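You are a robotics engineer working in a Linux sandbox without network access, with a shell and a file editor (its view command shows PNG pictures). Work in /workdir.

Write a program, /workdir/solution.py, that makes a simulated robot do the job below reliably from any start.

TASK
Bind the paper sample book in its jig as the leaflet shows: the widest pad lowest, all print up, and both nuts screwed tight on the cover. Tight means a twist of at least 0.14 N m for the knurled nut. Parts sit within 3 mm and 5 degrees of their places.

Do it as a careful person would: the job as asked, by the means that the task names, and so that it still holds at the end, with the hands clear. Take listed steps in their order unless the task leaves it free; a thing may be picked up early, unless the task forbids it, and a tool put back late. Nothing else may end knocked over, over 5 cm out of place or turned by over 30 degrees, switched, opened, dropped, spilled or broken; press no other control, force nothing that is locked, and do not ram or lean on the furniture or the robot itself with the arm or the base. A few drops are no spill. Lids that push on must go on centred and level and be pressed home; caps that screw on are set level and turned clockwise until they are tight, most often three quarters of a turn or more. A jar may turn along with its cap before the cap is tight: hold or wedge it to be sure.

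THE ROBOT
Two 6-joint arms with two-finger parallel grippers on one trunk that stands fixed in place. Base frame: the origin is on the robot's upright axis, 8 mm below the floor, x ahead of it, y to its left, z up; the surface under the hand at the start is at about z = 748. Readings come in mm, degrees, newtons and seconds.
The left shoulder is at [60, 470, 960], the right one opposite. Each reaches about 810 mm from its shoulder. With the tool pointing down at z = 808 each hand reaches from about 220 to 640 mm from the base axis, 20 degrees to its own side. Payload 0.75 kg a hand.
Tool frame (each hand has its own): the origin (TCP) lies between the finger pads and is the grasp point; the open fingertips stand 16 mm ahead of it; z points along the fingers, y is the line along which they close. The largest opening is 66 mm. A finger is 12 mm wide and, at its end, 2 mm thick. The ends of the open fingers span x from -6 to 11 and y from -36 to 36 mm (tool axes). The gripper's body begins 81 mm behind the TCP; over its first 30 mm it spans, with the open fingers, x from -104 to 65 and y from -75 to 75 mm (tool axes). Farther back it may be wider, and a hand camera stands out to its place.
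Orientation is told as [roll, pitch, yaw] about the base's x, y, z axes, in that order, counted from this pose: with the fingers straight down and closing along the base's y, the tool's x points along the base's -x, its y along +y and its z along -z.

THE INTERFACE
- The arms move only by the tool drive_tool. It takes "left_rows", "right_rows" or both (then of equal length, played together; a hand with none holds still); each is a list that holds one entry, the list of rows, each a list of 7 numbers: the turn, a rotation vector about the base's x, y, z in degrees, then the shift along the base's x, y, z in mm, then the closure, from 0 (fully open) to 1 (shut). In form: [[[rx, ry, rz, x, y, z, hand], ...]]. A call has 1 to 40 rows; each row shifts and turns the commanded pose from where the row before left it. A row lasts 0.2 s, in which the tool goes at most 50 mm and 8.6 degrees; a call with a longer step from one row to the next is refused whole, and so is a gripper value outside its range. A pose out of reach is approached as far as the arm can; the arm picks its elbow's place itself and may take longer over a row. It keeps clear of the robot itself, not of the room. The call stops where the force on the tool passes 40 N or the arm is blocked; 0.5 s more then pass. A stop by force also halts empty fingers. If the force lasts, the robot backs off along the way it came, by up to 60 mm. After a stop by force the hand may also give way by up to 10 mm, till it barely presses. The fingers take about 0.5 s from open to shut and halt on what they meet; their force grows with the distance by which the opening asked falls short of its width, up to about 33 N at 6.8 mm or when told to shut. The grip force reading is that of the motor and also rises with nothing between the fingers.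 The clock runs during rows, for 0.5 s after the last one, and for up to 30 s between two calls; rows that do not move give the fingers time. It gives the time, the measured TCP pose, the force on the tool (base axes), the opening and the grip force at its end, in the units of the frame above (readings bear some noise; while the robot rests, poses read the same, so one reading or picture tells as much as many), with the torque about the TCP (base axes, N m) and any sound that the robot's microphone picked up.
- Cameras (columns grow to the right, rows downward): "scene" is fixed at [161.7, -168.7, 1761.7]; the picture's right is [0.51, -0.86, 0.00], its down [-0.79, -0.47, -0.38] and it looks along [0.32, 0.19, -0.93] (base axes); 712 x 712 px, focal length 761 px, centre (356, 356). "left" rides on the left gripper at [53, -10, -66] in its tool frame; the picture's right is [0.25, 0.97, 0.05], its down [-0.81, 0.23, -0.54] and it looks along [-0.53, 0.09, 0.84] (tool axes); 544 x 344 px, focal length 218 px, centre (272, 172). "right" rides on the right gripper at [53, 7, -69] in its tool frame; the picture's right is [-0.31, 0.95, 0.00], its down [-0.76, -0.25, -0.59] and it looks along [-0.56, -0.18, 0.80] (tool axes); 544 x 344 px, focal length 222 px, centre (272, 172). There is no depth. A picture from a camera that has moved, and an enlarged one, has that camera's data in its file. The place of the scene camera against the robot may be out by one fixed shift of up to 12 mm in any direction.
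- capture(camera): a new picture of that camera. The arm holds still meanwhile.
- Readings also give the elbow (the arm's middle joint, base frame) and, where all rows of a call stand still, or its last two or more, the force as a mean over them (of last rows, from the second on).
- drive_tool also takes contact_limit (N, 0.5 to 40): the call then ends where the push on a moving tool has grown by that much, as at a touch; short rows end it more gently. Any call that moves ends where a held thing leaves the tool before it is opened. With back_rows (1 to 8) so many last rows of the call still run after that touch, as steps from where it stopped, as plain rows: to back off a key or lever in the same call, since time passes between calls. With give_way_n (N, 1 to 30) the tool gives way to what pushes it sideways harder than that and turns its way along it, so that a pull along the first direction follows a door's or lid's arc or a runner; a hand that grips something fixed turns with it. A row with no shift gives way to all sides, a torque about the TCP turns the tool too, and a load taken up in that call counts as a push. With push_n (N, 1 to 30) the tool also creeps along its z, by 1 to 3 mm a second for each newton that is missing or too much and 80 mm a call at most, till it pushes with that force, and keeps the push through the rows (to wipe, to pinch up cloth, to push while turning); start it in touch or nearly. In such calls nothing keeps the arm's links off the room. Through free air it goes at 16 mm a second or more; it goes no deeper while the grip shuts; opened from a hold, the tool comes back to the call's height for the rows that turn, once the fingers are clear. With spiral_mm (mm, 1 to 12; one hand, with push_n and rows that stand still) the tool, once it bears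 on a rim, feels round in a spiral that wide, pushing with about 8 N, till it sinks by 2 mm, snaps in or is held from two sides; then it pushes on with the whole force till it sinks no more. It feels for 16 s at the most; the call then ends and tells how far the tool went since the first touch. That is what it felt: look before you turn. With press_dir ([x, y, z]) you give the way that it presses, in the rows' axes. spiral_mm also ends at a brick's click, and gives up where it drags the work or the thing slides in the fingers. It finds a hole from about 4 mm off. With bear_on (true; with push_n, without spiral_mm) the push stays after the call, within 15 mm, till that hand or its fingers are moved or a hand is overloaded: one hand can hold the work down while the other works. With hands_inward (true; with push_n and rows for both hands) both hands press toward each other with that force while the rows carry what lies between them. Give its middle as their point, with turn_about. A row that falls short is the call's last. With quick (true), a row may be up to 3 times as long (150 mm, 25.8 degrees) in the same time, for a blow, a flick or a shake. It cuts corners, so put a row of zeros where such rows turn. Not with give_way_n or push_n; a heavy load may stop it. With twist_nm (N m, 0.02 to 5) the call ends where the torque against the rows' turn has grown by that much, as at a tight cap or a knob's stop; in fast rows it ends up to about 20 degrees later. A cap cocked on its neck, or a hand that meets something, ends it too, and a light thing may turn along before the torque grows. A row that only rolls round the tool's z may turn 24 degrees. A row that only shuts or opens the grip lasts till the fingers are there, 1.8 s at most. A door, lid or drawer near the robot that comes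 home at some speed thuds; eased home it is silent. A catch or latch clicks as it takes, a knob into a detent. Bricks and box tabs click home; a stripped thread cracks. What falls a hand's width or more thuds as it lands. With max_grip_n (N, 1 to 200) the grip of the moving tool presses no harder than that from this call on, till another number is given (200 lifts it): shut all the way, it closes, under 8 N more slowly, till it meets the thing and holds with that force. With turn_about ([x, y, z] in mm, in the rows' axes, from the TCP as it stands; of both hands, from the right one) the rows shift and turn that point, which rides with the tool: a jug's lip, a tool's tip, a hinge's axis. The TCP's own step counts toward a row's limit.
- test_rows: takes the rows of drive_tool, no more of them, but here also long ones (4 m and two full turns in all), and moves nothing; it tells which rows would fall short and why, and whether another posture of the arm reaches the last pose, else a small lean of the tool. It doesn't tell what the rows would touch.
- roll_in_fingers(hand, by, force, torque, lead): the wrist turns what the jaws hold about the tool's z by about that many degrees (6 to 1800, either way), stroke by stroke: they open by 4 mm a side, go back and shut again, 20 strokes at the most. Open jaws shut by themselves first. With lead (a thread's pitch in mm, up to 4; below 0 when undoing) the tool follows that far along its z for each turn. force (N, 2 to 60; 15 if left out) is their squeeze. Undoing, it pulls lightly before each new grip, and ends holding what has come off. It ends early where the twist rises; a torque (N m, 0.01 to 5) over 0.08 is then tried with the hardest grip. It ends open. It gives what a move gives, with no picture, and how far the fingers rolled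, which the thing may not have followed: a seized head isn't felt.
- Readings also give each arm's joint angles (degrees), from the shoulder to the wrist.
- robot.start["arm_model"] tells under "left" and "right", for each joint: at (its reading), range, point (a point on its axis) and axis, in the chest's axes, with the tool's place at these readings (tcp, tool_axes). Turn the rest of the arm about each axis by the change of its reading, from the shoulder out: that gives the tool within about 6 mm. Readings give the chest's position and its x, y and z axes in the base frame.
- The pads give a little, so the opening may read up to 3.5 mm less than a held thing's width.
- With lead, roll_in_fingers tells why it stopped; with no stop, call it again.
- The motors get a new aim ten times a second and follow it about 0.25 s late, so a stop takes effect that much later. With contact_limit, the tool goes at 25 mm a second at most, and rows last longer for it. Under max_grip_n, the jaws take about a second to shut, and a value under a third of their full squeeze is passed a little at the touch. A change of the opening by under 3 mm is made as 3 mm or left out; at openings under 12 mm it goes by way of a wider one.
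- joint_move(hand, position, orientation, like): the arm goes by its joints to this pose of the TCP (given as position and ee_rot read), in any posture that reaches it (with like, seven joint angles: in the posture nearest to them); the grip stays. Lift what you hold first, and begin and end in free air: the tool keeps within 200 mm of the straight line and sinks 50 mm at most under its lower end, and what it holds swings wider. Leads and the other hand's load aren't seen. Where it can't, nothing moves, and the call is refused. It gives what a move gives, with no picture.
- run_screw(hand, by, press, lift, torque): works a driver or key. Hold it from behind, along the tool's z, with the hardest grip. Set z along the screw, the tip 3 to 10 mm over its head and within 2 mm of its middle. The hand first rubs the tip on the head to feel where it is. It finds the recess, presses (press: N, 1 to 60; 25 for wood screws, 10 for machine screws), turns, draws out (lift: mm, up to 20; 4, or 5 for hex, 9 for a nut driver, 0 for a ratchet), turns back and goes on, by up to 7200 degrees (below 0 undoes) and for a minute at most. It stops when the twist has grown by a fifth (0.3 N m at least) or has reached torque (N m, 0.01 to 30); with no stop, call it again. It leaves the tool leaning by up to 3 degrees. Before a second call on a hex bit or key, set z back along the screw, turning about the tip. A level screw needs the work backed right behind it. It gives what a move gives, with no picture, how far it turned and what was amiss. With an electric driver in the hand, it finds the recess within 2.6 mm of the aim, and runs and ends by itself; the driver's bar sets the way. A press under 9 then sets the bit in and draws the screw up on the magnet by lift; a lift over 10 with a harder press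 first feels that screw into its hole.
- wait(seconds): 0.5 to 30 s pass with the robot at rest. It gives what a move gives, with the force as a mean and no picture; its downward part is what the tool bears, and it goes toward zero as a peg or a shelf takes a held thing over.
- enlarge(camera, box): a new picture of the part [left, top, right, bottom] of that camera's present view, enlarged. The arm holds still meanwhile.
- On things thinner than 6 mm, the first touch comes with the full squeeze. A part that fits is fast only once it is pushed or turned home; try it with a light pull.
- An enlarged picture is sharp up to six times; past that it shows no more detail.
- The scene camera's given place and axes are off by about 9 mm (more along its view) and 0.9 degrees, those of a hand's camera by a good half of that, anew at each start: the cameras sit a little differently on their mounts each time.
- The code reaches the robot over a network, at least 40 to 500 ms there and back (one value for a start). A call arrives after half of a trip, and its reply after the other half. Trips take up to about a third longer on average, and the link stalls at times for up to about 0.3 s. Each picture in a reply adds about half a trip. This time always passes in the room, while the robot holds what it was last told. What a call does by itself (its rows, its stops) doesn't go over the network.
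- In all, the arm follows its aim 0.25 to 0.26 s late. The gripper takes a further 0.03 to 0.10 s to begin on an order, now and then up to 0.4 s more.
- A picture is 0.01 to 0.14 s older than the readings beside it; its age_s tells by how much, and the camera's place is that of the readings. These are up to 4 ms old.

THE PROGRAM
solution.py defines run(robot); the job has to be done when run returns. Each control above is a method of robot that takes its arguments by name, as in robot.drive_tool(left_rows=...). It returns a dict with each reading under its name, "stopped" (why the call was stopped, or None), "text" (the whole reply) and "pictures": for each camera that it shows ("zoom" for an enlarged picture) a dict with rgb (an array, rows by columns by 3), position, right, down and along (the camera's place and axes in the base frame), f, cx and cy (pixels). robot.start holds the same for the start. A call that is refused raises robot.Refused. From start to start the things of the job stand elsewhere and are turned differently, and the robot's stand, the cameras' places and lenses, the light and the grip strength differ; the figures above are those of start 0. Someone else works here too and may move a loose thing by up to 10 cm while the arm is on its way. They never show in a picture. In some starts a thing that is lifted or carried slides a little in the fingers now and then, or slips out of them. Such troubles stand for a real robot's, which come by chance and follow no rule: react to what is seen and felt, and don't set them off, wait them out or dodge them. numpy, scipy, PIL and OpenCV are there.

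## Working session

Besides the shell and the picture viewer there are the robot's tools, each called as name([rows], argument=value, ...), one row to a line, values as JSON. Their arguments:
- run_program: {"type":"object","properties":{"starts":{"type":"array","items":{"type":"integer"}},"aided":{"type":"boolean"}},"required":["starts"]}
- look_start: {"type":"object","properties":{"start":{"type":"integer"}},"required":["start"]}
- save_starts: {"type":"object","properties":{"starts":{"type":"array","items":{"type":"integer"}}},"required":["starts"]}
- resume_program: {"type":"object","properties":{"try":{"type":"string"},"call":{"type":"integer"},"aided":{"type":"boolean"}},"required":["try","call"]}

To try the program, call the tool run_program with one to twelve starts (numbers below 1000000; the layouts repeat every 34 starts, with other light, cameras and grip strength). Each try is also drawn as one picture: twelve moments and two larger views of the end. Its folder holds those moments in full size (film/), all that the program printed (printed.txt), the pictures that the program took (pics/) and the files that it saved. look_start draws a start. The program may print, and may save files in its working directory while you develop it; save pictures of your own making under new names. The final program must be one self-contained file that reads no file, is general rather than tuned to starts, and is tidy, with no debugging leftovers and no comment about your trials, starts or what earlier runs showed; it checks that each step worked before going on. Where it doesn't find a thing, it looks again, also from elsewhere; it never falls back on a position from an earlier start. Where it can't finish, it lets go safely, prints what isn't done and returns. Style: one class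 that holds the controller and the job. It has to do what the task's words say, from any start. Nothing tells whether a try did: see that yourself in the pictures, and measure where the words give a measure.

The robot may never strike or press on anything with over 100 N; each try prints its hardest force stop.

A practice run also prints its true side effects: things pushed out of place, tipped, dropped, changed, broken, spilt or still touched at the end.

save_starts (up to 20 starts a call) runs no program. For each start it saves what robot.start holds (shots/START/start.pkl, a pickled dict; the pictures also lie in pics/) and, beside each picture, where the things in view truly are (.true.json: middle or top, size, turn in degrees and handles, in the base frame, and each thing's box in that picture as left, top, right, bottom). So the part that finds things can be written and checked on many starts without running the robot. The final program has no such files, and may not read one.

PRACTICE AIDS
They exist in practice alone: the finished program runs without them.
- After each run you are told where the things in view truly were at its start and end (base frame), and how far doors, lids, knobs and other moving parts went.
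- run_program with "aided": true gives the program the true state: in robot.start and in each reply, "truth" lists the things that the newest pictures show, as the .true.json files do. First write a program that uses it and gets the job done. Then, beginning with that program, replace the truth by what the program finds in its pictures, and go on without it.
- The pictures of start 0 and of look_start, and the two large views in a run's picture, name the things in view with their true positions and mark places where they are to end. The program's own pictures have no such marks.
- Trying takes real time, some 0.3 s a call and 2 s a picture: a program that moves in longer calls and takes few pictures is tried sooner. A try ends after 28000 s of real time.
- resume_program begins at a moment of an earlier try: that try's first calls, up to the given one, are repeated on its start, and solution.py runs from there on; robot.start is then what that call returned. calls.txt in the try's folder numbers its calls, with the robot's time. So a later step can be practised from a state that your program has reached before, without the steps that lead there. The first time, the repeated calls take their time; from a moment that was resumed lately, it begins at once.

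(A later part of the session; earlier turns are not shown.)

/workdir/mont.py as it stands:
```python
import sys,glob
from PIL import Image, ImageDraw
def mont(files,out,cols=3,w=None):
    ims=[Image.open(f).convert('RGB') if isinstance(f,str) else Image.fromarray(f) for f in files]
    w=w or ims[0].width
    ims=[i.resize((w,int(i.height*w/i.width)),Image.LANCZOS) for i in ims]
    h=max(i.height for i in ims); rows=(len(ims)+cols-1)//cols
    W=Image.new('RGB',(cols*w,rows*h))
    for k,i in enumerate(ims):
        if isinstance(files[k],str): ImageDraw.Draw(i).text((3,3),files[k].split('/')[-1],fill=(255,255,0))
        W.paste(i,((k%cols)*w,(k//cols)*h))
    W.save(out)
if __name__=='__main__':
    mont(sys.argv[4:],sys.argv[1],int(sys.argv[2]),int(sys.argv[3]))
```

View /workdir/pics/a.png

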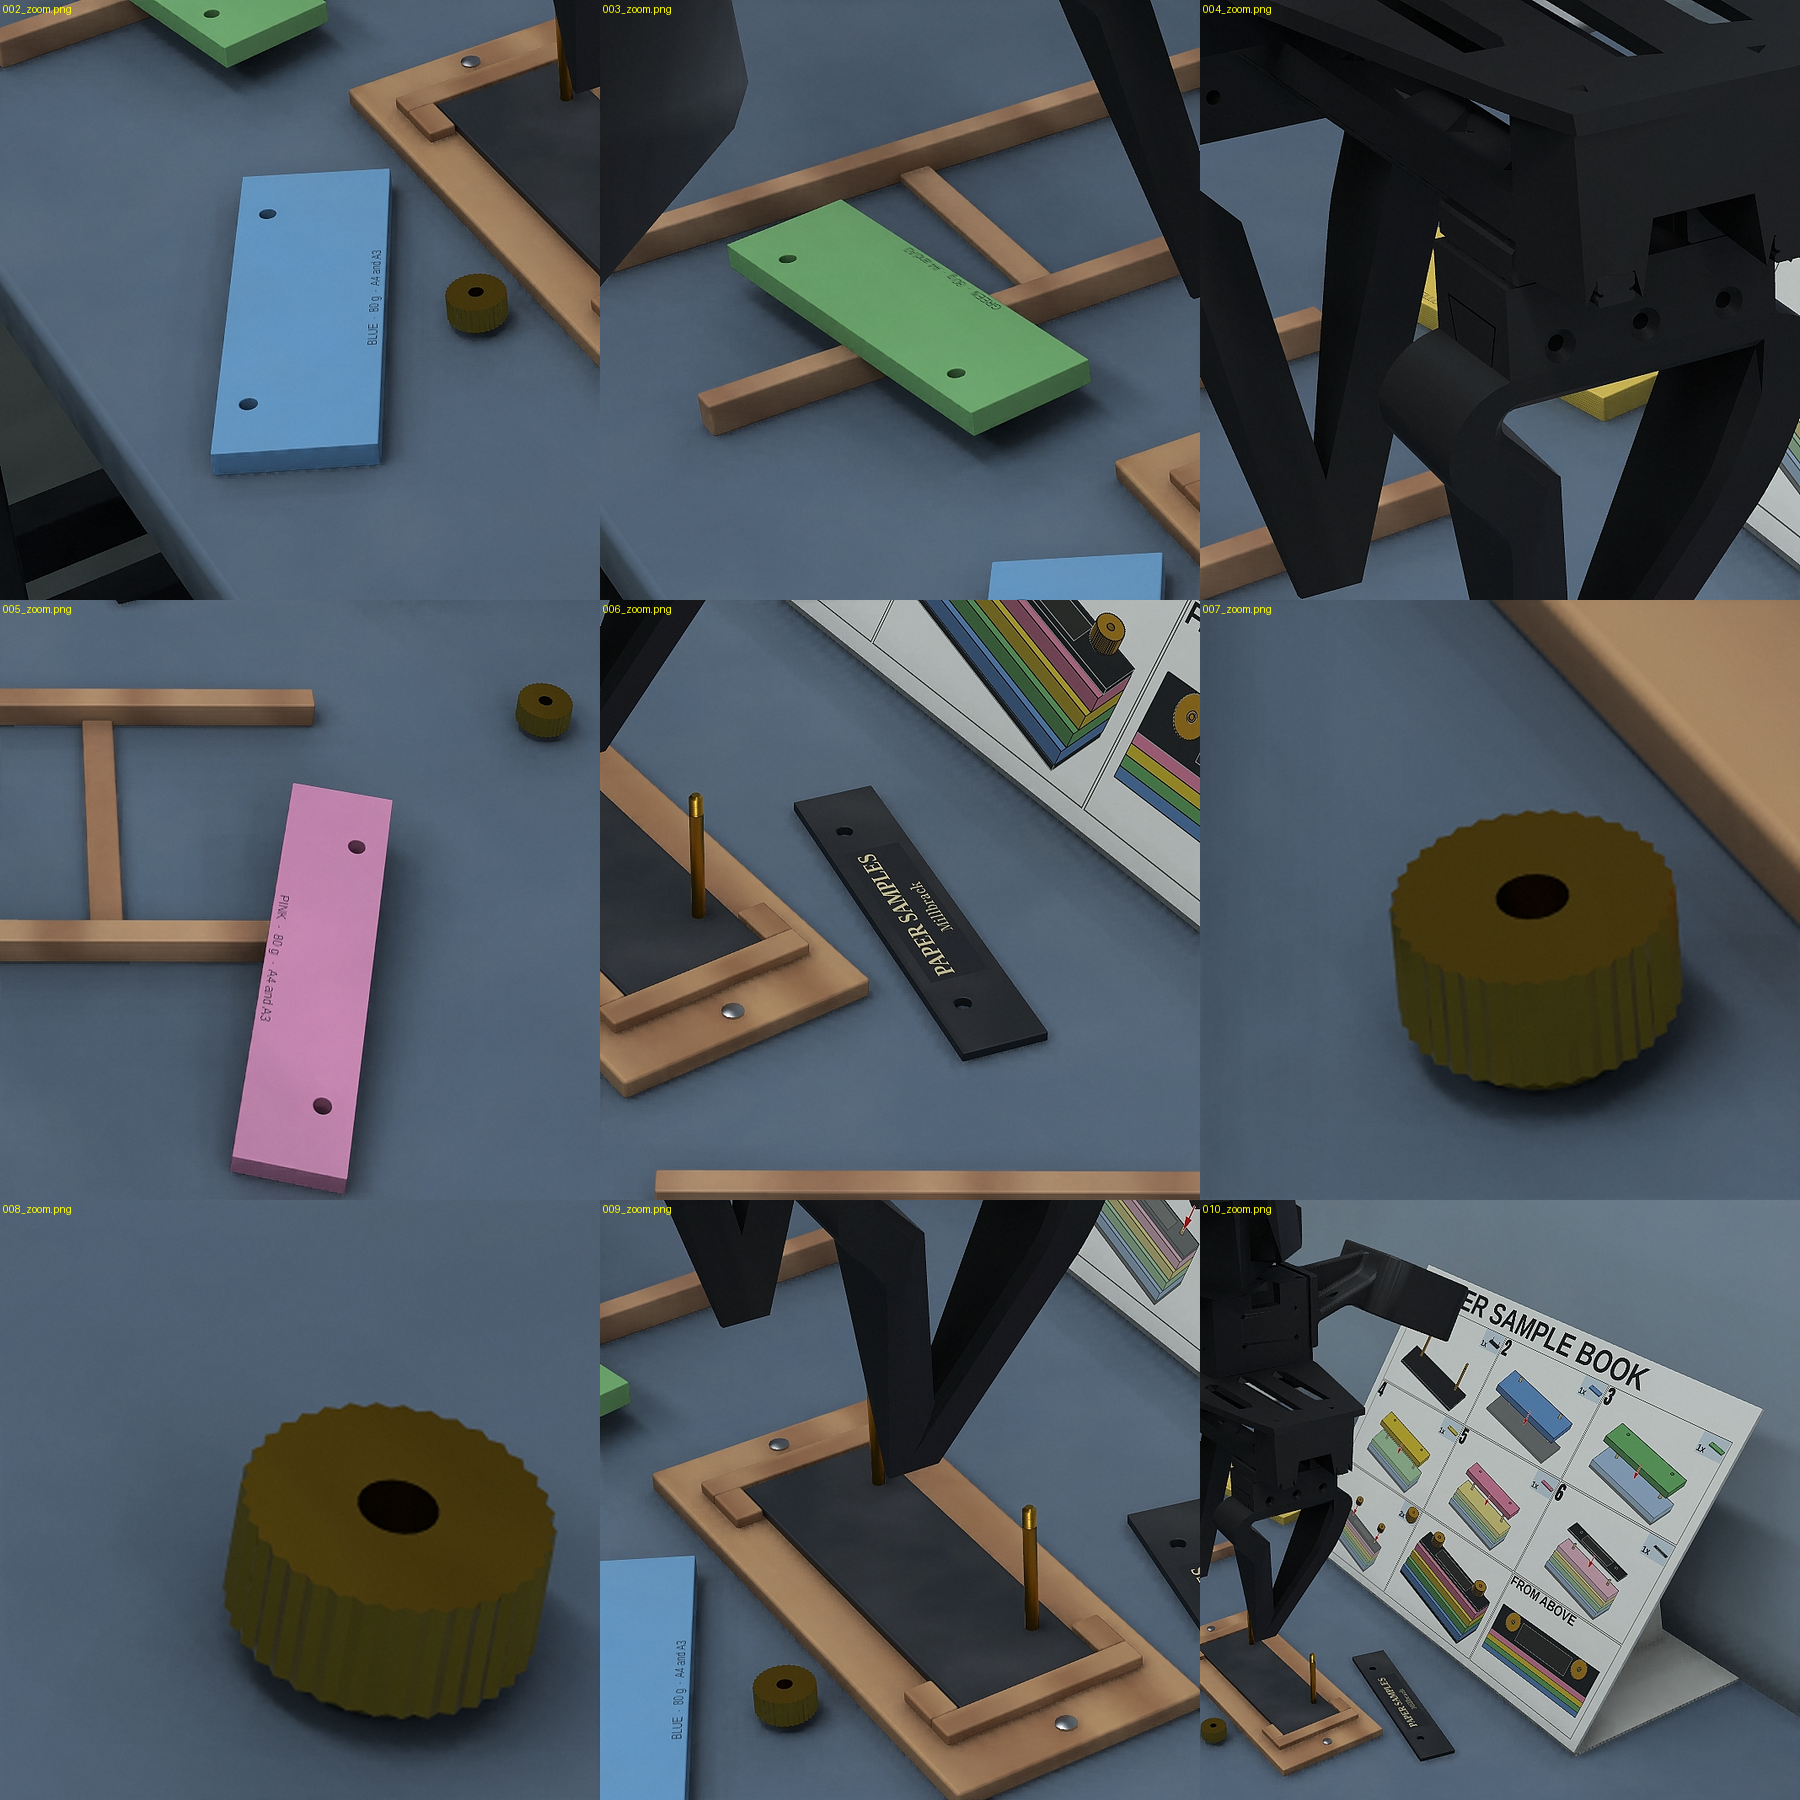

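```bash
cd /workdir; mkdir -p exp; cat > exp/base.py <<'E'
import numpy as np, pickle, time
from scipy.spatial.transform import Rotation as Rot
R0=np.diag([-1.,1,-1])
def rpy(a): return Rot.from_euler('xyz',a,degrees=True).as_matrix()@R0
def rv(R): return np.degrees(Rot.from_matrix(R).as_rotvec())
def rm(v): return Rot.from_rotvec(np.radians(v)).as_matrix()
def proj(p,X):
    d=np.array(X)-p['position']; z=d@p['along']
    return p['cx']+p['f']*(d@p['right'])/z, p['cy']+p['f']*(d@p['down'])/z, z
np.set_printoptions(precision=2,suppress=True,linewidth=200)
class B:
    def __init__(s,robot):
        s.r=robot; s.last=robot.start; s.log=[('start',{},s.strip(robot.start))]
        s.cmd={h:s.pose(h) for h in('left','right')}; s.g={'left':0,'right':0}
    def strip(s,r):
        r=dict(r); r['pictures']={c:{k:v for k,v in p.items() if k!='rgb'} for c,p in r['pictures'].items()}; return r
    def call(s,n,**k):
        r=getattr(s.r,n)(**k); s.log.append((n,k,s.strip(r)))
        if 'left_position' in r: s.last=r
        return r
    def save(s): pickle.dump(s.log,open('log.pkl','wb'))
    def pose(s,h): return np.array(s.last[h+'_position']),rpy(s.last[h+'_ee_rot'])
    def step(s,h,d=(0,0,0),w=(0,0,0),g=None,n=None,still=0,v=35,**k):
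        d=np.array(d,float); w=np.array(w,float)
        if g is not None: s.g[h]=g
        n=n or int(max(1,np.ceil(np.linalg.norm(d)/v),np.ceil(np.linalg.norm(w)/8)))
        rows=[[*map(float,w/n),*map(float,d/n),s.g[h]]]*n+[[0,0,0,0,0,0,s.g[h]]]*still
        r=s.call('drive_tool',**{h+'_rows':[rows]},**k)
        p,R=s.cmd[h]; s.cmd[h]=(p+d,rm(w)@R)
        if r['stopped']: print('STOP',r['stopped'])
        return r
    def go(s,h,p,R,**k):
        cp,cR=s.cmd[h]; return s.step(h,np.array(p)-cp,rv(R@cR.T),**k)
    def show(s,h,tag=''):
        p,R=s.pose(h); cp,cR=s.cmd[h]
        print(len(s.log)-1,tag,h,'p',p,'p-cmd',p-cp,'rot-cmd',rv(R@cR.T),'F',s.last[h+'_force'],'q',s.last[h+'_joint angles'],s.last[h+'_opening'])
E
cat exp/base.py > solution.py; cat >> solution.py <<'E'
def run(robot):
    b=B(robot); T=robot.start['truth']
    bb=[t for t in T if t['name']=='back board'][0]; c=np.array(bb['centre']); top=bb['foot_top_z'][1]
    b.show('left'); b.show('right')
    b.go('left',[250,500,1050],rpy([0,0,0])); b.show('left')
    p=robot.start['pictures']['scene']
    for box in ([430,300,600,450],[360,240,500,380],[225,300,325,400],[320,360,420,460]):
        b.call('enlarge',camera='scene',box=box)
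    h='right'
    b.go(h,[c[0]-25,c[1],top+120],rpy([0,0,90])); b.show(h); b.call('capture',camera=h)
    b.go(h,[c[0]-25,c[1],top+40],rpy([0,0,90])); b.show(h); b.call('capture',camera=h)
    b.step(h); b.show(h,'zero')
    b.call('wait',seconds=2); b.show(h,'wait')
    for ax in range(3):
        for sg in (1,-1):
            for i in range(6):
                d=np.zeros(3); d[ax]=sg*2; b.step(h,d); b.show(h,str(d))
                if i%2: b.call('capture',camera=h)
    b.call('enlarge',camera='scene',box=[100,200,400,500])
    b.step(h,g=0.5,still=3); b.show(h);b.call('capture',camera=h)
    b.step(h,g=1,still=3); b.show(h);b.call('capture',camera=h)
    b.save()
E
```

```text
(no output)
```

run_program(starts=[7], aided=true)

```text
start 7: the program ran to its end; ended at 48 s after 70 calls; force stops 0; side effects: none; picture: runs/005_start7/film.png
truly, at the start (base frame, mm): sample pad middle [342.0, 39.0, 744.0], turned 61.0 degrees; sample pad middle [392.0, 264.0, 757.0], turned 99.0 degrees; sample pad middle [641.0, 364.0, 744.0], turned -81.0 degrees; sample pad middle [439.0, -324.0, 753.0], turned -138.0 degrees; front cover middle [546.0, -44.0, 741.0], turned 77.0 degrees; knurled nut middle [391.0, 6.0, 746.0], turned 143.0 degrees; knurled nut middle [606.0, -271.0, 746.0], turned 52.0 degrees; paper rest middle [448.0, 324.0, 745.0], turned -88.0 degrees; back board middle [462.0, 41.0, 774.0], turned -91.0 degrees; paper rest middle [429.0, -216.0, 745.0], turned -125.0 degrees; leaflet middle [722.0, 27.0, 873.0], turned -92.0 degrees
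truly, at the end (base frame, mm): sample pad middle [342.0, 39.0, 744.0], turned 61.0 degrees; sample pad middle [392.0, 264.0, 757.0], turned 99.0 degrees; sample pad middle [641.0, 364.0, 744.0], turned -81.0 degrees; sample pad middle [439.0, -324.0, 753.0], turned -138.0 degrees; front cover middle [546.0, -44.0, 741.0], turned 77.0 degrees; knurled nut middle [391.0, 6.0, 746.0], turned 143.0 degrees; knurled nut middle [606.0, -271.0, 746.0], turned 52.0 degrees; back board middle [462.0, 41.0, 774.0], turned -91.0 degrees; paper rest middle [429.0, -216.0, 745.0], turned -125.0 degrees; leaflet middle [722.0, 27.0, 873.0], turned -92.0 degrees; paper rest middle [448.0, 324.0, 745.0], turned -88.0 degrees; rocket fin middle [410.0, 667.0, 767.0], turned -109.0 degrees; fin holder middle [338.0, 692.0, 745.0], turned -109.0 degrees
0.] right p [382.5  -9.2 865.3] p-cmd [-54.5 -50.2  24.3] rot-cmd [ -2.15   1.93 -25.43] F [8.9, 13.3, 0.7] q [54.7, 52.2, 0.0, 43.9, 0.9, 86.6, -10.0] 65.9
48 [0. 0. 2.] right p [382.9 -10.  865.1] p-cmd [-54.1 -51.   22.1] rot-cmd [ -2.15   1.93 -25.43] F [0.3, 0.8, -4.8] q [54.6, 52.2, 0.0, 44.0, 0.9, 86.6, -10.1] 65.9
49 [0. 0. 2.] right p [382.8 -10.4 865.2] p-cmd [-54.2 -51.4  20.2] rot-cmd [ -2.25   1.95 -25.43] F [1.9, 1.7, -2.8] q [54.6, 52.2, 0.0, 44.0, 0.9, 86.7, -10.1] 65.9
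51 [0. 0. 2.] right p [383.  -10.3 868.5] p-cmd [-54.  -51.3  21.5] rot-cmd [ -2.35   1.98 -25.43] F [-0.8, -1.7, -3.7] q [54.6, 52.1, 0.0, 43.5, 0.9, 87.3, -10.1] 65.9
52 [0. 0. 2.] right p [383.  -10.5 869.9] p-cmd [-54.  -51.5  20.9] rot-cmd [ -2.25   1.95 -25.43] F [2.6, 3.6, -3.1] q [54.6, 52.0, 0.0, 43.5, 0.9, 87.4, -10.1] 65.9
54 [0. 0. 2.] right p [382.5 -11.3 870.6] p-cmd [-54.5 -52.3  19.6] rot-cmd [ -2.54   2.02 -25.43] F [-1.2, -0.9, -5.4] q [54.6, 51.9, 0.0, 43.5, 0.9, 87.7, -10.1] 65.9
55 [0. 0. 2.] right p [382.3 -11.1 872.6] p-cmd [-54.7 -52.1  19.6] rot-cmd [ -2.54   2.02 -25.43] F [-1.2, -0.9, -4.5] q [54.6, 51.9, 0.0, 43.1, 0.9, 88.1, -10.1] 65.9
57 [ 0.  0. -2.] right p [382.4 -11.1 872.6] p-cmd [-54.6 -52.1  21.6] rot-cmd [ -2.54   2.02 -25.43] F [1.2, 2.9, -2.2] q [54.6, 51.9, 0.0, 43.1, 0.9, 88.1, -10.1] 65.9
58 [ 0.  0. -2.] right p [382.7 -10.6 872.6] p-cmd [-54.3 -51.6  23.6] rot-cmd [ -2.35   1.98 -25.43] F [5.9, 8.1, -0.3] q [54.6, 51.9, 0.0, 43.1, 0.9, 88.0, -10.1] 65.9
60 [ 0.  0. -2.] right p [383.2 -10.2 871.2] p-cmd [-53.8 -51.2  24.2] rot-cmd [ -2.15   1.93 -25.43] F [9.3, 12.8, 0.5] q [54.6, 51.9, 0.0, 43.3, 0.9, 87.5, -10.1] 65.9
61 [ 0.  0. -2.] right p [383.4 -10.1 871.1] p-cmd [-53.6 -51.1  26.1] rot-cmd [ -2.05   1.91 -25.42] F [6.5, 8.7, -0.4] q [54.6, 51.9, 0.0, 43.4, 0.9, 87.4, -10.1] 65.9
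63 [ 0.  0. -2.] right p [384.1  -9.  870.9] p-cmd [-52.9 -50.   27.9] rot-cmd [ -1.78   1.74 -25.42] F [8.2, 11.3, -0.8] q [54.6, 51.9, 0.0, 43.4, 0.9, 87.1, -10.1] 65.9
64 [ 0.  0. -2.] right p [383.3 -10.  866.5] p-cmd [-53.7 -51.   25.5] rot-cmd [ -1.97   1.79 -25.42] F [9.4, 12.1, -0.3] q [54.6, 51.9, 0.0, 44.2, 0.9, 86.5, -10.1] 65.9
67  right p [383.3 -10.  866.5] p-cmd [-53.7 -51.   25.5] rot-cmd [ -2.07   1.81 -25.42] F [4.1, 6.2, -1.6] q [54.6, 51.9, 0.0, 44.2, 0.9, 86.5, -10.1] 33.1
69  right p [383.3 -10.  866.5] p-cmd [-53.7 -51.   25.5] rot-cmd [ -2.07   1.81 -25.42] F [3.6, 4.9, -2.2] q [54.6, 51.9, 0.0, 44.2, 0.9, 86.5, -10.1] 0.0
```

```bash
cd /workdir; head -34 runs/005_start7/printed.txt | cut -c1-230; ls runs/005_start7; python3 -c "
import pickle
L=pickle.load(open('runs/005_start7/log.pkl','rb'))
for i in (6,8): print([l for l in L[i][2]['text'].split('\n') if not l.startswith(('left','chest'))])
"; P=runs/005_start7/pics; python3 mont.py pics/a.png 3 544 $P/002_zoom.png $P/003_zoom.png $P/005_zoom.png $P/007_right.png $P/009_right.png $P/068_right.png
```

```text
0  left p [358.8 214.4 988.1] p-cmd [0. 0. 0.] rot-cmd [0. 0. 0.] F [0.3, -0.6, -0.3] q [40.5, 8.3, 0.0, 93.4, 0.1, 79.2, 40.4] 65.9
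0  right p [ 262.9 -122.4 1082.1] p-cmd [0. 0. 0.] rot-cmd [0. 0. 0.] F [-0.3, 0.0, -0.7] q [59.7, 9.3, 0.0, 73.9, 0.1, 97.6, 59.7] 65.9
1  left p [ 253.6  499.8 1053.9] p-cmd [ 3.6 -0.2  3.9] rot-cmd [-0.4  0.1  0.1] F [5.3, 0.7, 3.2] q [-9.2, -30.9, 0.0, 119.8, 0.4, 91.3, -9.1] 65.9
6  right p [385.7  -6.3 964.3] p-cmd [-51.3 -47.3  43.3] rot-cmd [ -0.44   1.24 -25.51] F [-3.4, -5.8, -1.8] q [54.6, 56.6, 0.0, 16.3, 1.0, 108.1, -9.7] 65.9
8  right p [383.8  -8.5 867.5] p-cmd [-53.2 -49.5  26.5] rot-cmd [ -1.78   1.75 -25.52] F [8.5, 13.5, -0.8] q [54.6, 52.2, 0.0, 43.6, 0.9, 86.6, -10.0] 65.9
10 zero right p [383.   -9.7 865.1] p-cmd [-54.  -50.7  24.1] rot-cmd [ -2.05   1.91 -25.52] F [8.0, 12.4, -0.6] q [54.6, 52.1, 0.0, 44.1, 0.9, 86.5, -10.0] 65.9
11 wait right p [383.   -9.7 865.1] p-cmd [-54.  -50.7  24.1] rot-cmd [ -2.05   1.91 -25.52] F [8.3, 12.1, -0.2] q [54.6, 52.1, 0.0, 44.1, 0.9, 86.5, -10.0] 65.9
12 [2. 0. 0.] right p [383.9 -10.3 865.2] p-cmd [-55.1 -51.3  24.2] rot-cmd [ -2.05   1.91 -25.42] F [4.1, 6.4, -1.8] q [54.5, 52.1, 0.0, 44.1, 0.9, 86.5, -10.2] 65.9
13 [2. 0. 0.] right p [386.1  -9.4 869.3] p-cmd [-54.9 -50.4  28.3] rot-cmd [ -1.58   1.7  -25.42] F [-4.5, -5.5, -3.0] q [54.4, 52.1, 0.0, 43.4, 0.9, 86.7, -10.3] 65.9
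15 [2. 0. 0.] right p [388.7  -9.1 873.6] p-cmd [-54.3 -50.1  32.6] rot-cmd [ -1.21   1.51 -25.41] F [-4.3, -5.4, -2.6] q [54.2, 52.0, 0.0, 42.6, 0.9, 87.1, -10.5] 65.9
16 [2. 0. 0.] right p [390.6  -9.2 876.6] p-cmd [-54.4 -50.2  35.6] rot-cmd [ -1.01   1.47 -25.51] F [-5.3, -7.8, -0.8] q [54.0, 52.0, 0.0, 42.1, 0.9, 87.4, -10.6] 65.9
18 [2. 0. 0.] right p [393.7  -8.  883.3] p-cmd [-53.3 -49.   42.3] rot-cmd [ -0.37   1.12 -25.5 ] F [-7.7, -10.4, -1.4] q [53.9, 52.0, 0.0, 40.9, 0.9, 87.9, -10.8] 65.9
19 [2. 0. 0.] right p [395.7  -8.  884.7] p-cmd [-53.3 -49.   43.7] rot-cmd [ -0.17   1.07 -25.5 ] F [-9.1, -11.7, -1.6] q [53.7, 52.2, 0.0, 40.1, 0.9, 88.3, -10.9] 65.9
21 [-2.  0.  0.] right p [396.1  -8.  884.8] p-cmd [-50.9 -49.   43.8] rot-cmd [ -0.17   1.07 -25.5 ] F [1.0, 1.2, 0.4] q [53.7, 52.3, 0.0, 39.9, 0.9, 88.4, -10.9] 65.9
22 [-2.  0.  0.] right p [395.1  -9.2 882.3] p-cmd [-49.9 -50.2  41.3] rot-cmd [ -0.54   1.26 -25.51] F [4.5, 6.1, 2.2] q [53.7, 52.3, 0.0, 40.4, 0.9, 88.3, -10.9] 65.9
24 [-2.  0.  0.] right p [392.3 -10.  875.8] p-cmd [-50.7 -51.   34.8] rot-cmd [ -1.11   1.49 -25.41] F [6.3, 8.1, 1.1] q [53.8, 52.4, 0.0, 41.5, 0.9, 87.8, -10.8] 65.9
25 [-2.  0.  0.] right p [390.3 -10.  872.5] p-cmd [-50.7 -51.   31.5] rot-cmd [ -1.38   1.66 -25.42] F [8.4, 9.0, 1.1] q [54.0, 52.4, 0.0, 42.1, 0.9, 87.5, -10.7] 65.9
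27 [-2.  0.  0.] right p [386.9 -11.  866.2] p-cmd [-52.1 -52.   25.2] rot-cmd [ -1.95   1.89 -25.42] F [9.0, 11.1, -0.4] q [54.2, 52.4, 0.0, 43.3, 0.9, 86.9, -10.5] 65.9
28 [-2.  0.  0.] right p [385.4 -11.6 864.2] p-cmd [-51.6 -52.6  23.2] rot-cmd [ -2.15   1.93 -25.43] F [8.7, 11.8, -0.3] q [54.3, 52.2, 0.0, 44.1, 0.9, 86.4, -10.4] 65.9
30 [0. 2. 0.] right p [384.9 -10.3 865.3] p-cmd [-52.1 -53.3  24.3] rot-cmd [ -2.05   1.91 -25.42] F [-1.6, -2.6, -1.6] q [54.4, 52.2, 0.0, 44.0, 0.9, 86.4, -10.2] 65.9
31 [0. 2. 0.] right p [385.5  -7.5 871.5] p-cmd [-51.5 -52.5  30.5] rot-cmd [ -1.5    1.58 -25.42] F [-4.9, -6.4, -2.0] q [54.5, 52.1, 0.0, 42.8, 0.9, 87.0, -10.1] 65.9
33 [0. 2. 0.] right p [386.1  -5.  878.7] p-cmd [-50.9 -52.   37.7] rot-cmd [ -0.84   1.33 -25.41] F [-5.7, -8.0, -1.4] q [54.6, 52.1, 0.0, 41.5, 0.9, 87.7, -10.0] 65.9
34 [0. 2. 0.] right p [386.6  -1.3 885.4] p-cmd [-50.4 -50.3  44.4] rot-cmd [ -0.17   1.07 -25.4 ] F [-8.0, -11.5, -1.6] q [54.8, 52.2, 0.0, 40.1, 0.9, 88.4, -9.9] 65.9
36 [0. 2. 0.] right p [386.9  -0.1 885.5] p-cmd [-50.1 -51.1  44.5] rot-cmd [ -0.17   1.07 -25.4 ] F [-8.7, -12.9, -2.0] q [54.9, 52.6, 0.0, 39.2, 0.9, 88.8, -9.8] 65.9
37 [0. 2. 0.] right p [386.9   1.9 884.8] p-cmd [-50.1 -51.1  43.8] rot-cmd [ -0.17   1.07 -25.4 ] F [-8.9, -11.9, -1.9] q [55.0, 53.3, 0.0, 38.0, 0.9, 89.3, -9.7] 65.9
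39 [ 0. -2.  0.] right p [386.2   1.4 883.4] p-cmd [-50.8 -49.6  42.4] rot-cmd [ -0.47   1.14 -25.41] F [3.0, 5.0, 1.8] q [55.0, 53.4, 0.0, 38.1, 0.9, 89.4, -9.6] 65.9
40 [ 0. -2.  0.] right p [384.9   0.2 878.1] p-cmd [-52.1 -48.8  37.1] rot-cmd [ -0.94   1.35 -25.41] F [4.8, 7.8, 1.8] q [55.0, 53.4, 0.0, 39.1, 0.9, 88.9, -9.6] 65.9
42 [ 0. -2.  0.] right p [384.1  -2.  872.2] p-cmd [-52.9 -49.   31.2] rot-cmd [ -1.5    1.58 -25.42] F [7.0, 11.1, 0.6] q [55.0, 53.5, 0.0, 40.1, 0.9, 88.4, -9.7] 65.9
43 [ 0. -2.  0.] right p [384.   -4.7 867.2] p-cmd [-53.  -49.7  26.2] rot-cmd [ -1.97   1.79 -25.42] F [8.3, 12.1, 0.8] q [54.8, 53.5, 0.0, 41.1, 0.9, 88.0, -9.8] 65.9
45 [ 0. -2.  0.] right p [383.3  -7.7 865.3] p-cmd [-53.7 -50.7  24.3] rot-cmd [ -2.15   1.93 -25.43] F [9.3, 12.9, -1.3] q [54.7, 52.8, 0.0, 42.8, 0.9, 87.1, -10.0] 65.9
46 [ 0. -2.  0.] right p [382.5  -9.2 865.3] p-cmd [-54.5 -50.2  24.3] rot-cmd [ -2.15   1.93 -25.43] F [8.9, 13.3, 0.7] q [54.7, 52.2, 0.0, 43.9, 0.9, 86.6, -10.0] 65.9
48 [0. 0. 2.] right p [382.9 -10.  865.1] p-cmd [-54.1 -51.   22.1] rot-cmd [ -2.15   1.93 -25.43] F [0.3, 0.8, -4.8] q [54.6, 52.2, 0.0, 44.0, 0.9, 86.6, -10.1] 65.9
49 [0. 0. 2.] right p [382.8 -10.4 865.2] p-cmd [-54.2 -51.4  20.2] rot-cmd [ -2.25   1.95 -25.43] F [1.9, 1.7, -2.8] q [54.6, 52.2, 0.0, 44.0, 0.9, 86.7, -10.1] 65.9
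51 [0. 0. 2.] right p [383.  -10.3 868.5] p-cmd [-54.  -51.3  21.5] rot-cmd [ -2.35   1.98 -25.43] F [-0.8, -1.7, -3.7] q [54.6, 52.1, 0.0, 43.5, 0.9, 87.3, -10.1] 65.9
calls.txt
film
film.png
log.pkl
pics
printed.txt
solution.py
['clock: 5.8', 'right_position: [385.7, -6.3, 964.3]', 'right_ee_rot: [1.1, 0.7, 64.5]', 'right_force: [-3.4, -5.8, -1.8]', 'right_torque: [0.13, -0.04, -0.01]', 'right_opening: 65.9', 'right_gripper_force: 0.0', 'right_joint angles: [54.6, 56.6, 0.0, 16.3, 1.0, 108.1, -9.7]', 'right_elbow: [223.9, -239.0, 1076.0]', 'right hand out of reach, approached as far as the arm can: row 9 (row 9: the arm is stretched; short by 10.0 mm and 3.0 degrees)', "right joints allow a turn about the tool's z of: [180.0, -160.0]"]
['clock: 7.2', 'right_position: [383.8, -8.5, 867.5]', 'right_ee_rot: [1.3, 2.1, 64.5]', 'right_force: [8.5, 13.5, -0.8]', 'right_torque: [-0.09, 0.15, -0.04]', 'right_opening: 65.9', 'right_gripper_force: 0.0', 'right_joint angles: [54.6, 52.2, 0.0, 43.6, 0.9, 86.6, -10.0]', 'right_elbow: [217.8, -246.9, 1097.0]', "right joints allow a turn about the tool's z of: [180.0, -160.0]"]Traceback (most recent call last):
  File "/workdir/mont.py", line 14, in <module>
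    mont(sys.argv[4:],sys.argv[1],int(sys.argv[2]),int(sys.argv[3]))
    ~~~~^^^^^^^^^^^^^^^^^^^^^^^^^^^^^^^^^^^^^^^^^^^^^^^^^^^^^^^^^^^^
  File "/workdir/mont.py", line 4, in mont
    ims=[Image.open(f).convert('RGB') if isinstance(f,str) else Image.fromarray(f) for f in files]
         ~~~~~~~~~~^^^
    fp = builtins.open(filename, "rb")
FileNotFoundError: [Errno 2] No such file or directory: 'runs/005_start7/pics/007_right.png'
```

View /workdir/pics/a.png

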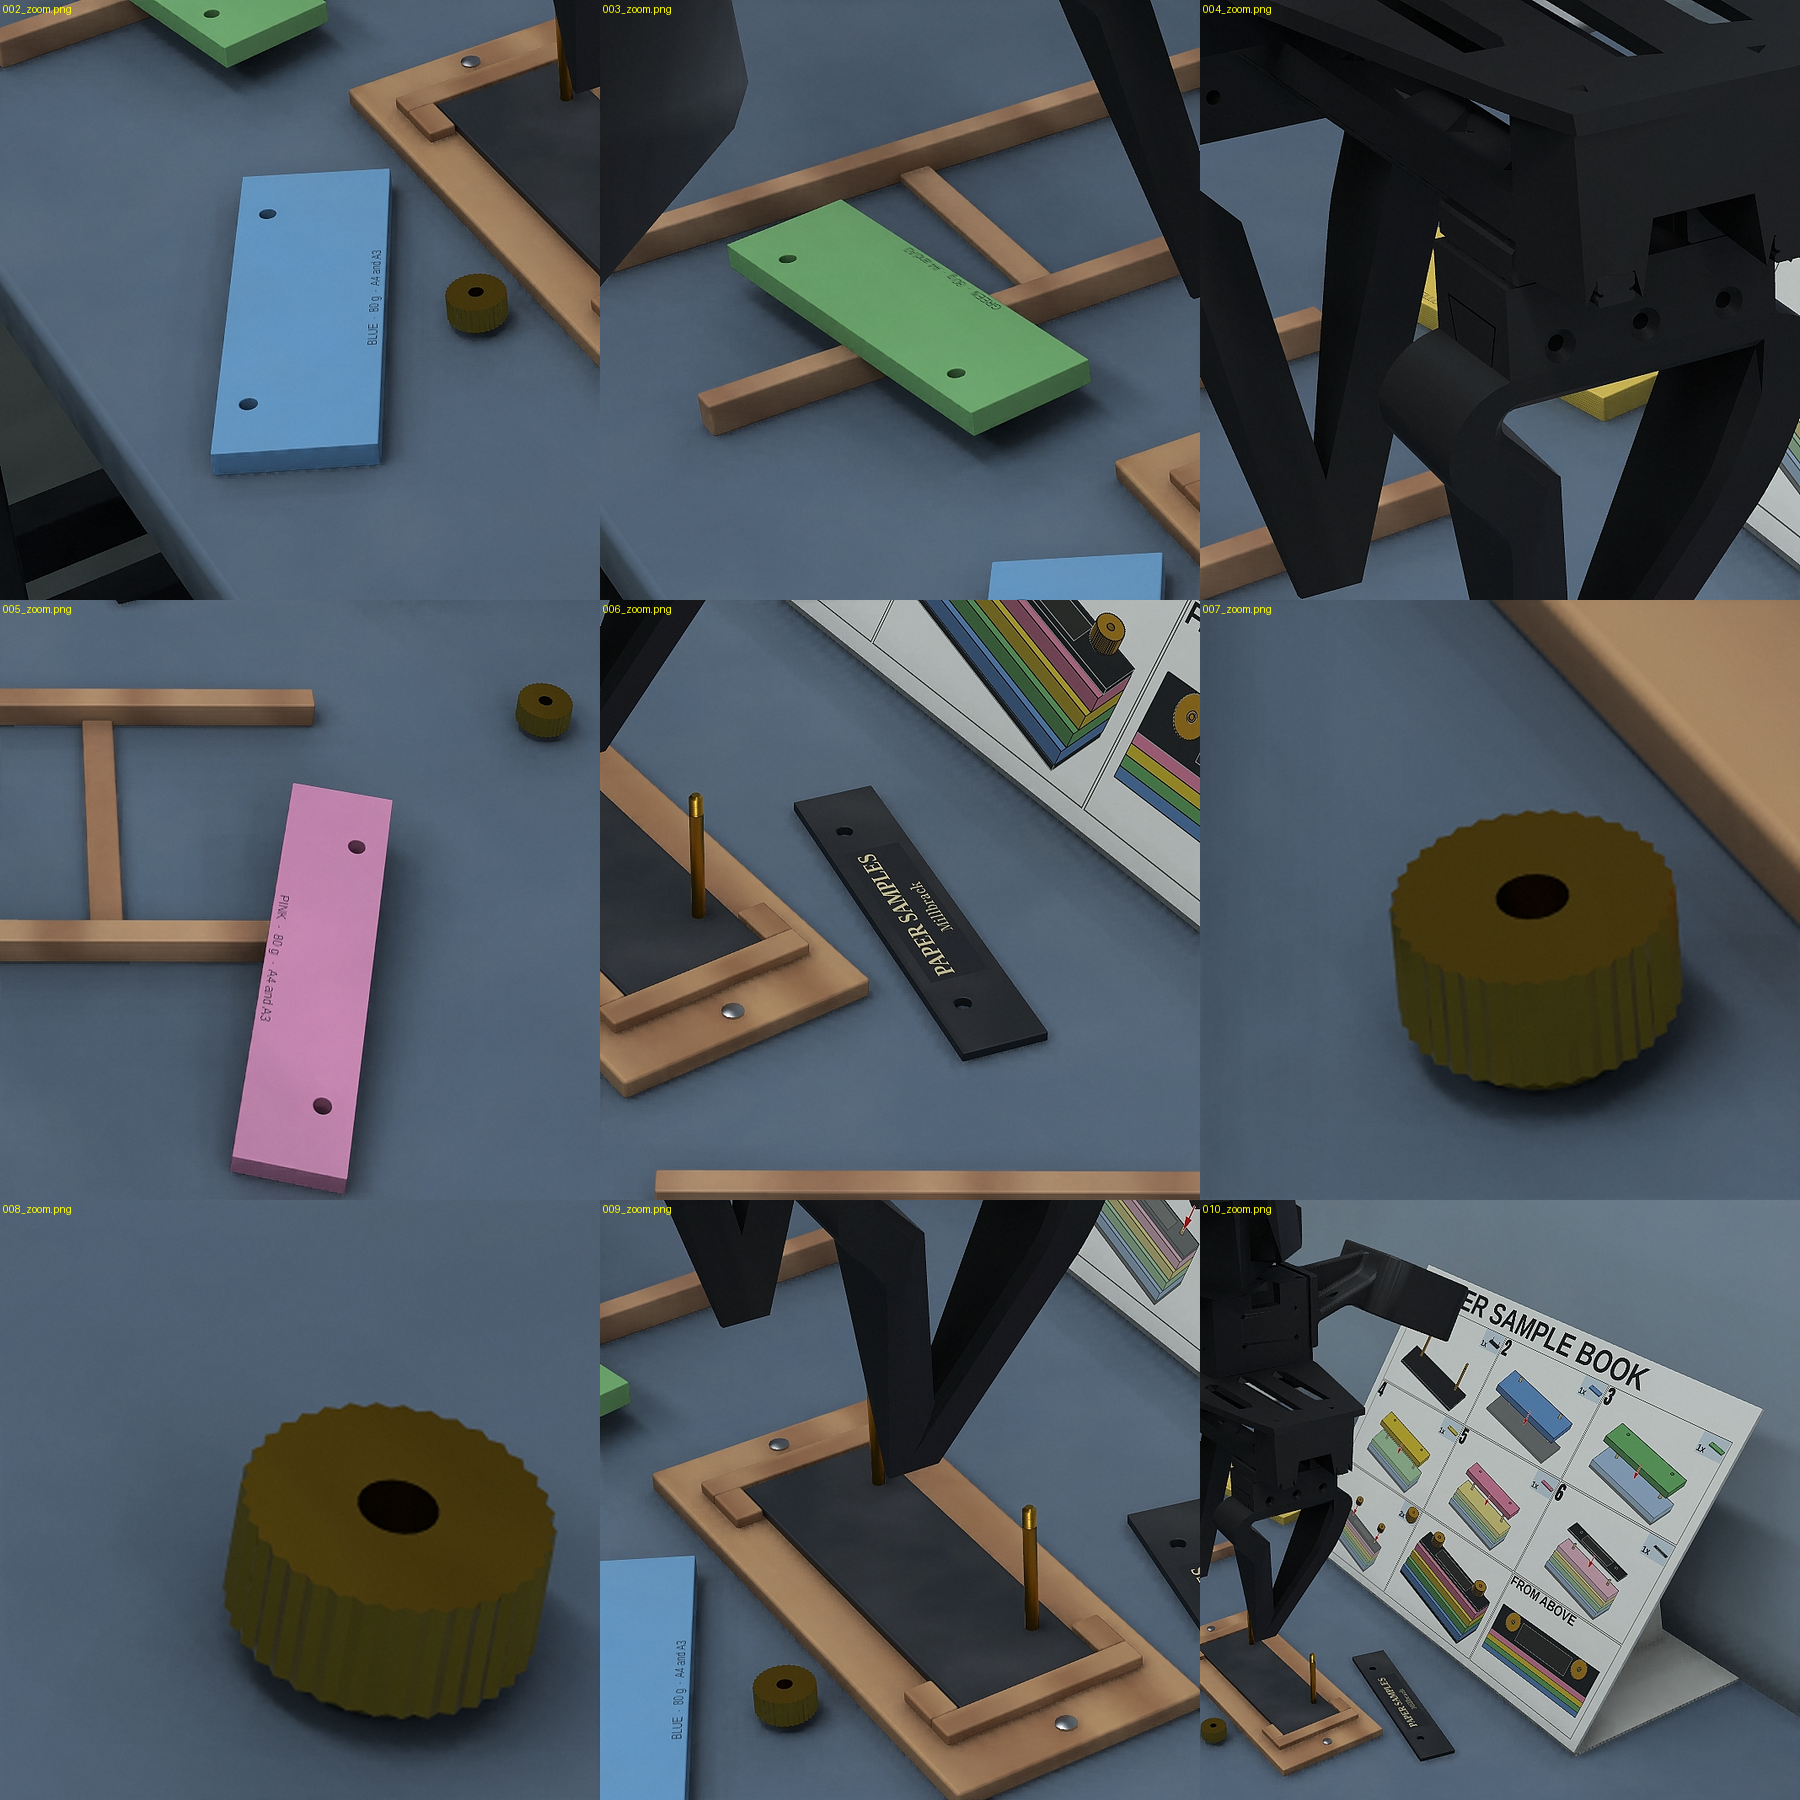

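```bash
cd /workdir; ls runs/005_start7/pics/*.png | xargs -n1 basename | tr '\n' ' '; cat > truth.py <<'E'
import json,glob,pickle,numpy as np
def truth(s):
    th={}
    for f in sorted(glob.glob(f'/workdir/shots/{s}/pics/*.true.json')):
        for t in json.load(open(f))['things']:
            th[(t['name'],tuple(t['centre']))]=t
    return list(th.values())
def start(s): return pickle.load(open(f'/workdir/shots/{s}/start.pkl','rb'))
E
python3 -c "
from truth import *
for s in range(34):
    d=start(s); m=d['arm_model']; T=truth(s)
    L=np.array(m['left']['point'][1][:2]); R=np.array(m['right']['point'][1][:2])
    o=''
    for t in sorted(T,key=lambda t:(t['name'],-t['size'][1])):
        if t['name'] in('back board','front cover','knurled nut','sample pad'):
            c=np.array(t['centre'][:2]); o+=' %s %d/%d'%(t['name'][0],np.linalg.norm(c-L),np.linalg.norm(c-R))
    p=d['pictures']['scene']
    print(s,L,R,d['chest position'][2],o,p['position'].round(),p['f'])
"
```

```text
000_left.png 000_right.png 000_scene.png 002_zoom.png 003_zoom.png 004_zoom.png 005_zoom.png 008_right.png 010_right.png 016_right.png 019_right.png 023_right.png 026_right.png 029_right.png 033_right.png 036_right.png 039_right.png 043_right.png 046_right.png 049_right.png 053_right.png 056_right.png 059_right.png 063_right.png 066_right.png 069_right.png 073_right.png 074_zoom.png 076_right.png 078_right.png 0 [ 60. 470.] [  60. -470.] 960.1  b 623/585 f 538/538 k 976/538 k 715/609 s 811/506 s 315/837 s 668/944 s 743/335 [ 162. -169. 1762.] 761.0
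1 [ 60. 470.] [  60. -470.] 959.9  b 648/584 f 595/871 k 748/578 k 926/570 s 627/462 s 457/627 s 556/825 s 957/469 [ 164.  607. 1462.] 727.3
2 [ 60. 470.] [  60. -470.] 960.1  b 629/577 f 377/846 k 531/511 k 935/290 s 714/627 s 467/640 s 572/756 s 933/496 [ -53. -691. 1885.] 965.6
3 [ 60. 470.] [  60. -470.] 960.0  b 519/667 f 384/894 k 770/563 k 517/763 s 747/411 s 276/873 s 524/1014 s 903/531 [ 143.   -7. 1789.] 715.1
4 [ 60. 470.] [  60. -470.] 960.1  b 605/565 f 391/801 k 463/550 k 539/505 s 835/503 s 290/754 s 487/898 s 693/377 [ 110. -160. 1752.] 764.8
5 [ 60. 470.] [  60. -470.] 960.2  b 565/704 f 583/796 k 662/394 k 699/580 s 854/469 s 364/856 s 494/891 s 482/648 [ 227. -684. 1337.] 878.7
6 [ 60. 470.] [  60. -470.] 959.9  b 606/606 f 793/407 k 733/616 s 807/297 s 473/839 s 521/949 s 629/422 [ 238.  727. 1468.] 759.8
7 [ 60. 470.] [  60. -470.] 960.0  b 587/650 f 707/646 k 569/579 k 920/581 s 515/581 s 390/805 s 590/1016 s 879/406 [  46. -711. 1371.] 978.1
8 [ 60. 470.] [  60. -470.] 960.0  [  -15. -1317.  1850.] 978.1
9 [ 60. 470.] [  60. -470.] 959.9  b 588/640 f 429/936 k 731/617 k 658/446 s 986/639 s 555/819 s 468/611 s 705/476 [-236.  618. 1916.] 978.1
10 [ 60. 470.] [  60. -470.] 959.9  b 526/646 f 348/893 k 694/576 k 610/732 s 675/442 s 249/869 s 526/996 s 476/581 [ 204. -365. 1564.] 766.3
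11 [ 60. 470.] [  60. -470.] 960.0  b 576/599 f 390/839 k 585/725 k 903/630 s 732/398 s 413/931 s 498/556 s 880/452 [-399. -825. 2122.] 978.1
12 [ 60. 470.] [  60. -470.] 959.9  b 643/657 f 518/606 k 680/513 k 572/614 s 782/432 s 419/781 s 597/865 s 827/613 [ 295.  574. 1486.] 791.8
13 [ 60. 470.] [  60. -470.] 960.1  b 635/617 f 513/601 k 922/379 k 670/437 s 765/376 s 361/810 s 628/991 s 1020/600 [  11.  726. 1920.] 903.1
14 [ 60. 470.] [  60. -470.] 959.9  b 565/691 f 678/695 k 885/642 k 795/637 s 738/461 s 332/815 s 465/981 s 617/547 [ -75. -882. 2017.] 951.6
15 [ 60. 470.] [  60. -470.] 959.9  b 581/695 f 524/936 k 868/614 k 898/559 s 518/618 s 365/937 s 398/765 s 722/687 [  73.  897. 1820.] 961.3
16 [ 60. 470.] [  60. -470.] 960.1  b 638/636 f 444/836 k 746/672 k 946/479 s 961/577 s 473/648 s 520/925 s 636/500 [   87. -1010.  1606.] 978.1
17 [ 60. 470.] [  60. -470.] 959.9  b 647/600 f 468/736 k 1017/587 k 661/724 s 990/448 s 561/542 s 537/801 s 852/487 [ 262. -733. 1461.] 791.3
18 [ 60. 470.] [  60. -470.] 960.1  b 649/590 f 482/760 k 617/480 k 612/537 s 949/422 s 593/524 s 371/878 s 747/353 [-237. -575. 1902.] 866.6
19 [ 60. 470.] [  60. -470.] 960.0  b 616/663 f 515/601 k 885/539 k 795/625 s 716/508 s 316/846 s 481/885 s 895/447 [ 191. -550. 1587.] 758.3
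20 [ 60. 470.] [  60. -470.] 960.0  b 650/575 f 635/726 k 570/514 k 592/546 s 851/451 s 458/786 s 623/914 s 964/346 [ -41. -652. 1912.] 978.1
21 [ 60. 470.] [  60. -470.] 959.8  b 530/652 f 321/876 k 525/791 k 865/626 s 817/476 s 269/912 s 432/1001 s 487/562 [-126.  716. 1847.] 957.1
22 [ 60. 470.] [  60. -470.] 960.0  b 569/659 f 432/868 k 415/675 k 619/522 s 912/534 s 318/873 s 522/891 s 574/510 [-386. -699. 1585.] 924.8
23 [ 60. 470.] [  60. -470.] 960.0  b 594/650 f 360/931 k 552/520 k 622/801 s 710/432 s 308/839 s 511/597 s 795/589 [ 137.  824. 1389.] 861.7
24 [ 60. 470.] [  60. -470.] 960.0  b 658/592 f 579/759 k 840/590 k 717/666 s 866/440 s 413/837 s 587/951 s 1037/562 [-121. -535. 1962.] 960.2
25 [ 60. 470.] [  60. -470.] 960.1  b 638/603 f 336/747 k 686/651 k 631/747 s 742/496 s 454/853 s 547/560 s 942/553 [ 118. -832. 1282.] 721.2
26 [ 60. 470.] [  60. -470.] 960.0  b 619/603 f 375/811 k 713/628 k 957/653 s 862/391 s 514/570 s 551/935 s 707/362 [ 132.    6. 1711.] 648.7
27 [ 60. 470.] [  60. -470.] 960.3  b 665/533 f 411/770 k 615/443 k 726/612 s 902/284 s 639/869 s 820/525 s 988/439 [ -50.  -10. 2072.] 978.1
28 [ 60. 470.] [  60. -470.] 960.0  b 611/634 f 497/814 k 971/690 k 695/698 s 780/398 s 580/522 s 404/678 s 998/531 [  -8. -833. 1816.] 933.7
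29 [ 60. 470.] [  60. -470.] 959.9  b 643/633 f 488/812 k 826/600 k 780/560 s 854/461 s 354/843 s 604/814 s 602/494 [ 206.  551. 1555.] 748.6
30 [ 60. 470.] [  60. -470.] 960.0  b 690/656 f 614/581 k 767/676 k 809/559 s 754/441 s 460/775 s 564/912 s 1026/647 [ 191.  647. 1462.] 797.0
31 [ 60. 470.] [  60. -470.] 959.9  b 670/532 f 438/799 k 652/456 k 736/605 s 1082/603 s 350/723 s 605/762 s 836/414 [ 166.  639. 1466.] 740.2
32 [ 60. 470.] [  60. -470.] 959.9  b 625/594 f 560/957 k 931/485 k 802/555 s 621/464 s 457/637 s 550/777 s 896/309 [  58. -118. 1790.] 780.0
33 [ 60. 470.] [  60. -470.] 960.1  b 649/647 f 671/756 k 676/451 k 601/495 s 902/590 s 477/680 s 595/982 s 885/435 [ 143. -655. 1474.] 844.1
```

save_starts(starts=[34,35,42,76,68,40,41,64,65,56])

```text
shots/34: start.pkl, pics/000_scene.true.json, pics/000_right.true.json, pics/000_left.true.json
shots/35: start.pkl, pics/000_scene.true.json, pics/000_right.true.json, pics/000_left.true.json
shots/42: start.pkl, 
shots/76: start.pkl, 
shots/68: start.pkl, pics/000_scene.true.json, pics/000_right.true.json, pics/000_left.true.json
shots/40: start.pkl, pics/000_scene.true.json, pics/000_right.true.json, pics/000_left.true.json
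shots/41: start.pkl, pics/000_scene.true.json, pics/000_right.true.json, pics/000_left.true.json
shots/64: start.pkl, pics/000_scene.true.json, pics/000_right.true.json, pics/000_left.true.json
shots/65: start.pkl, pics/000_scene.true.json, pics/000_right.true.json, pics/000_left.true.json
shots/56: start.pkl, pics/000_scene.true.json, pics/000_right.true.json, pics/000_left.true.json
```

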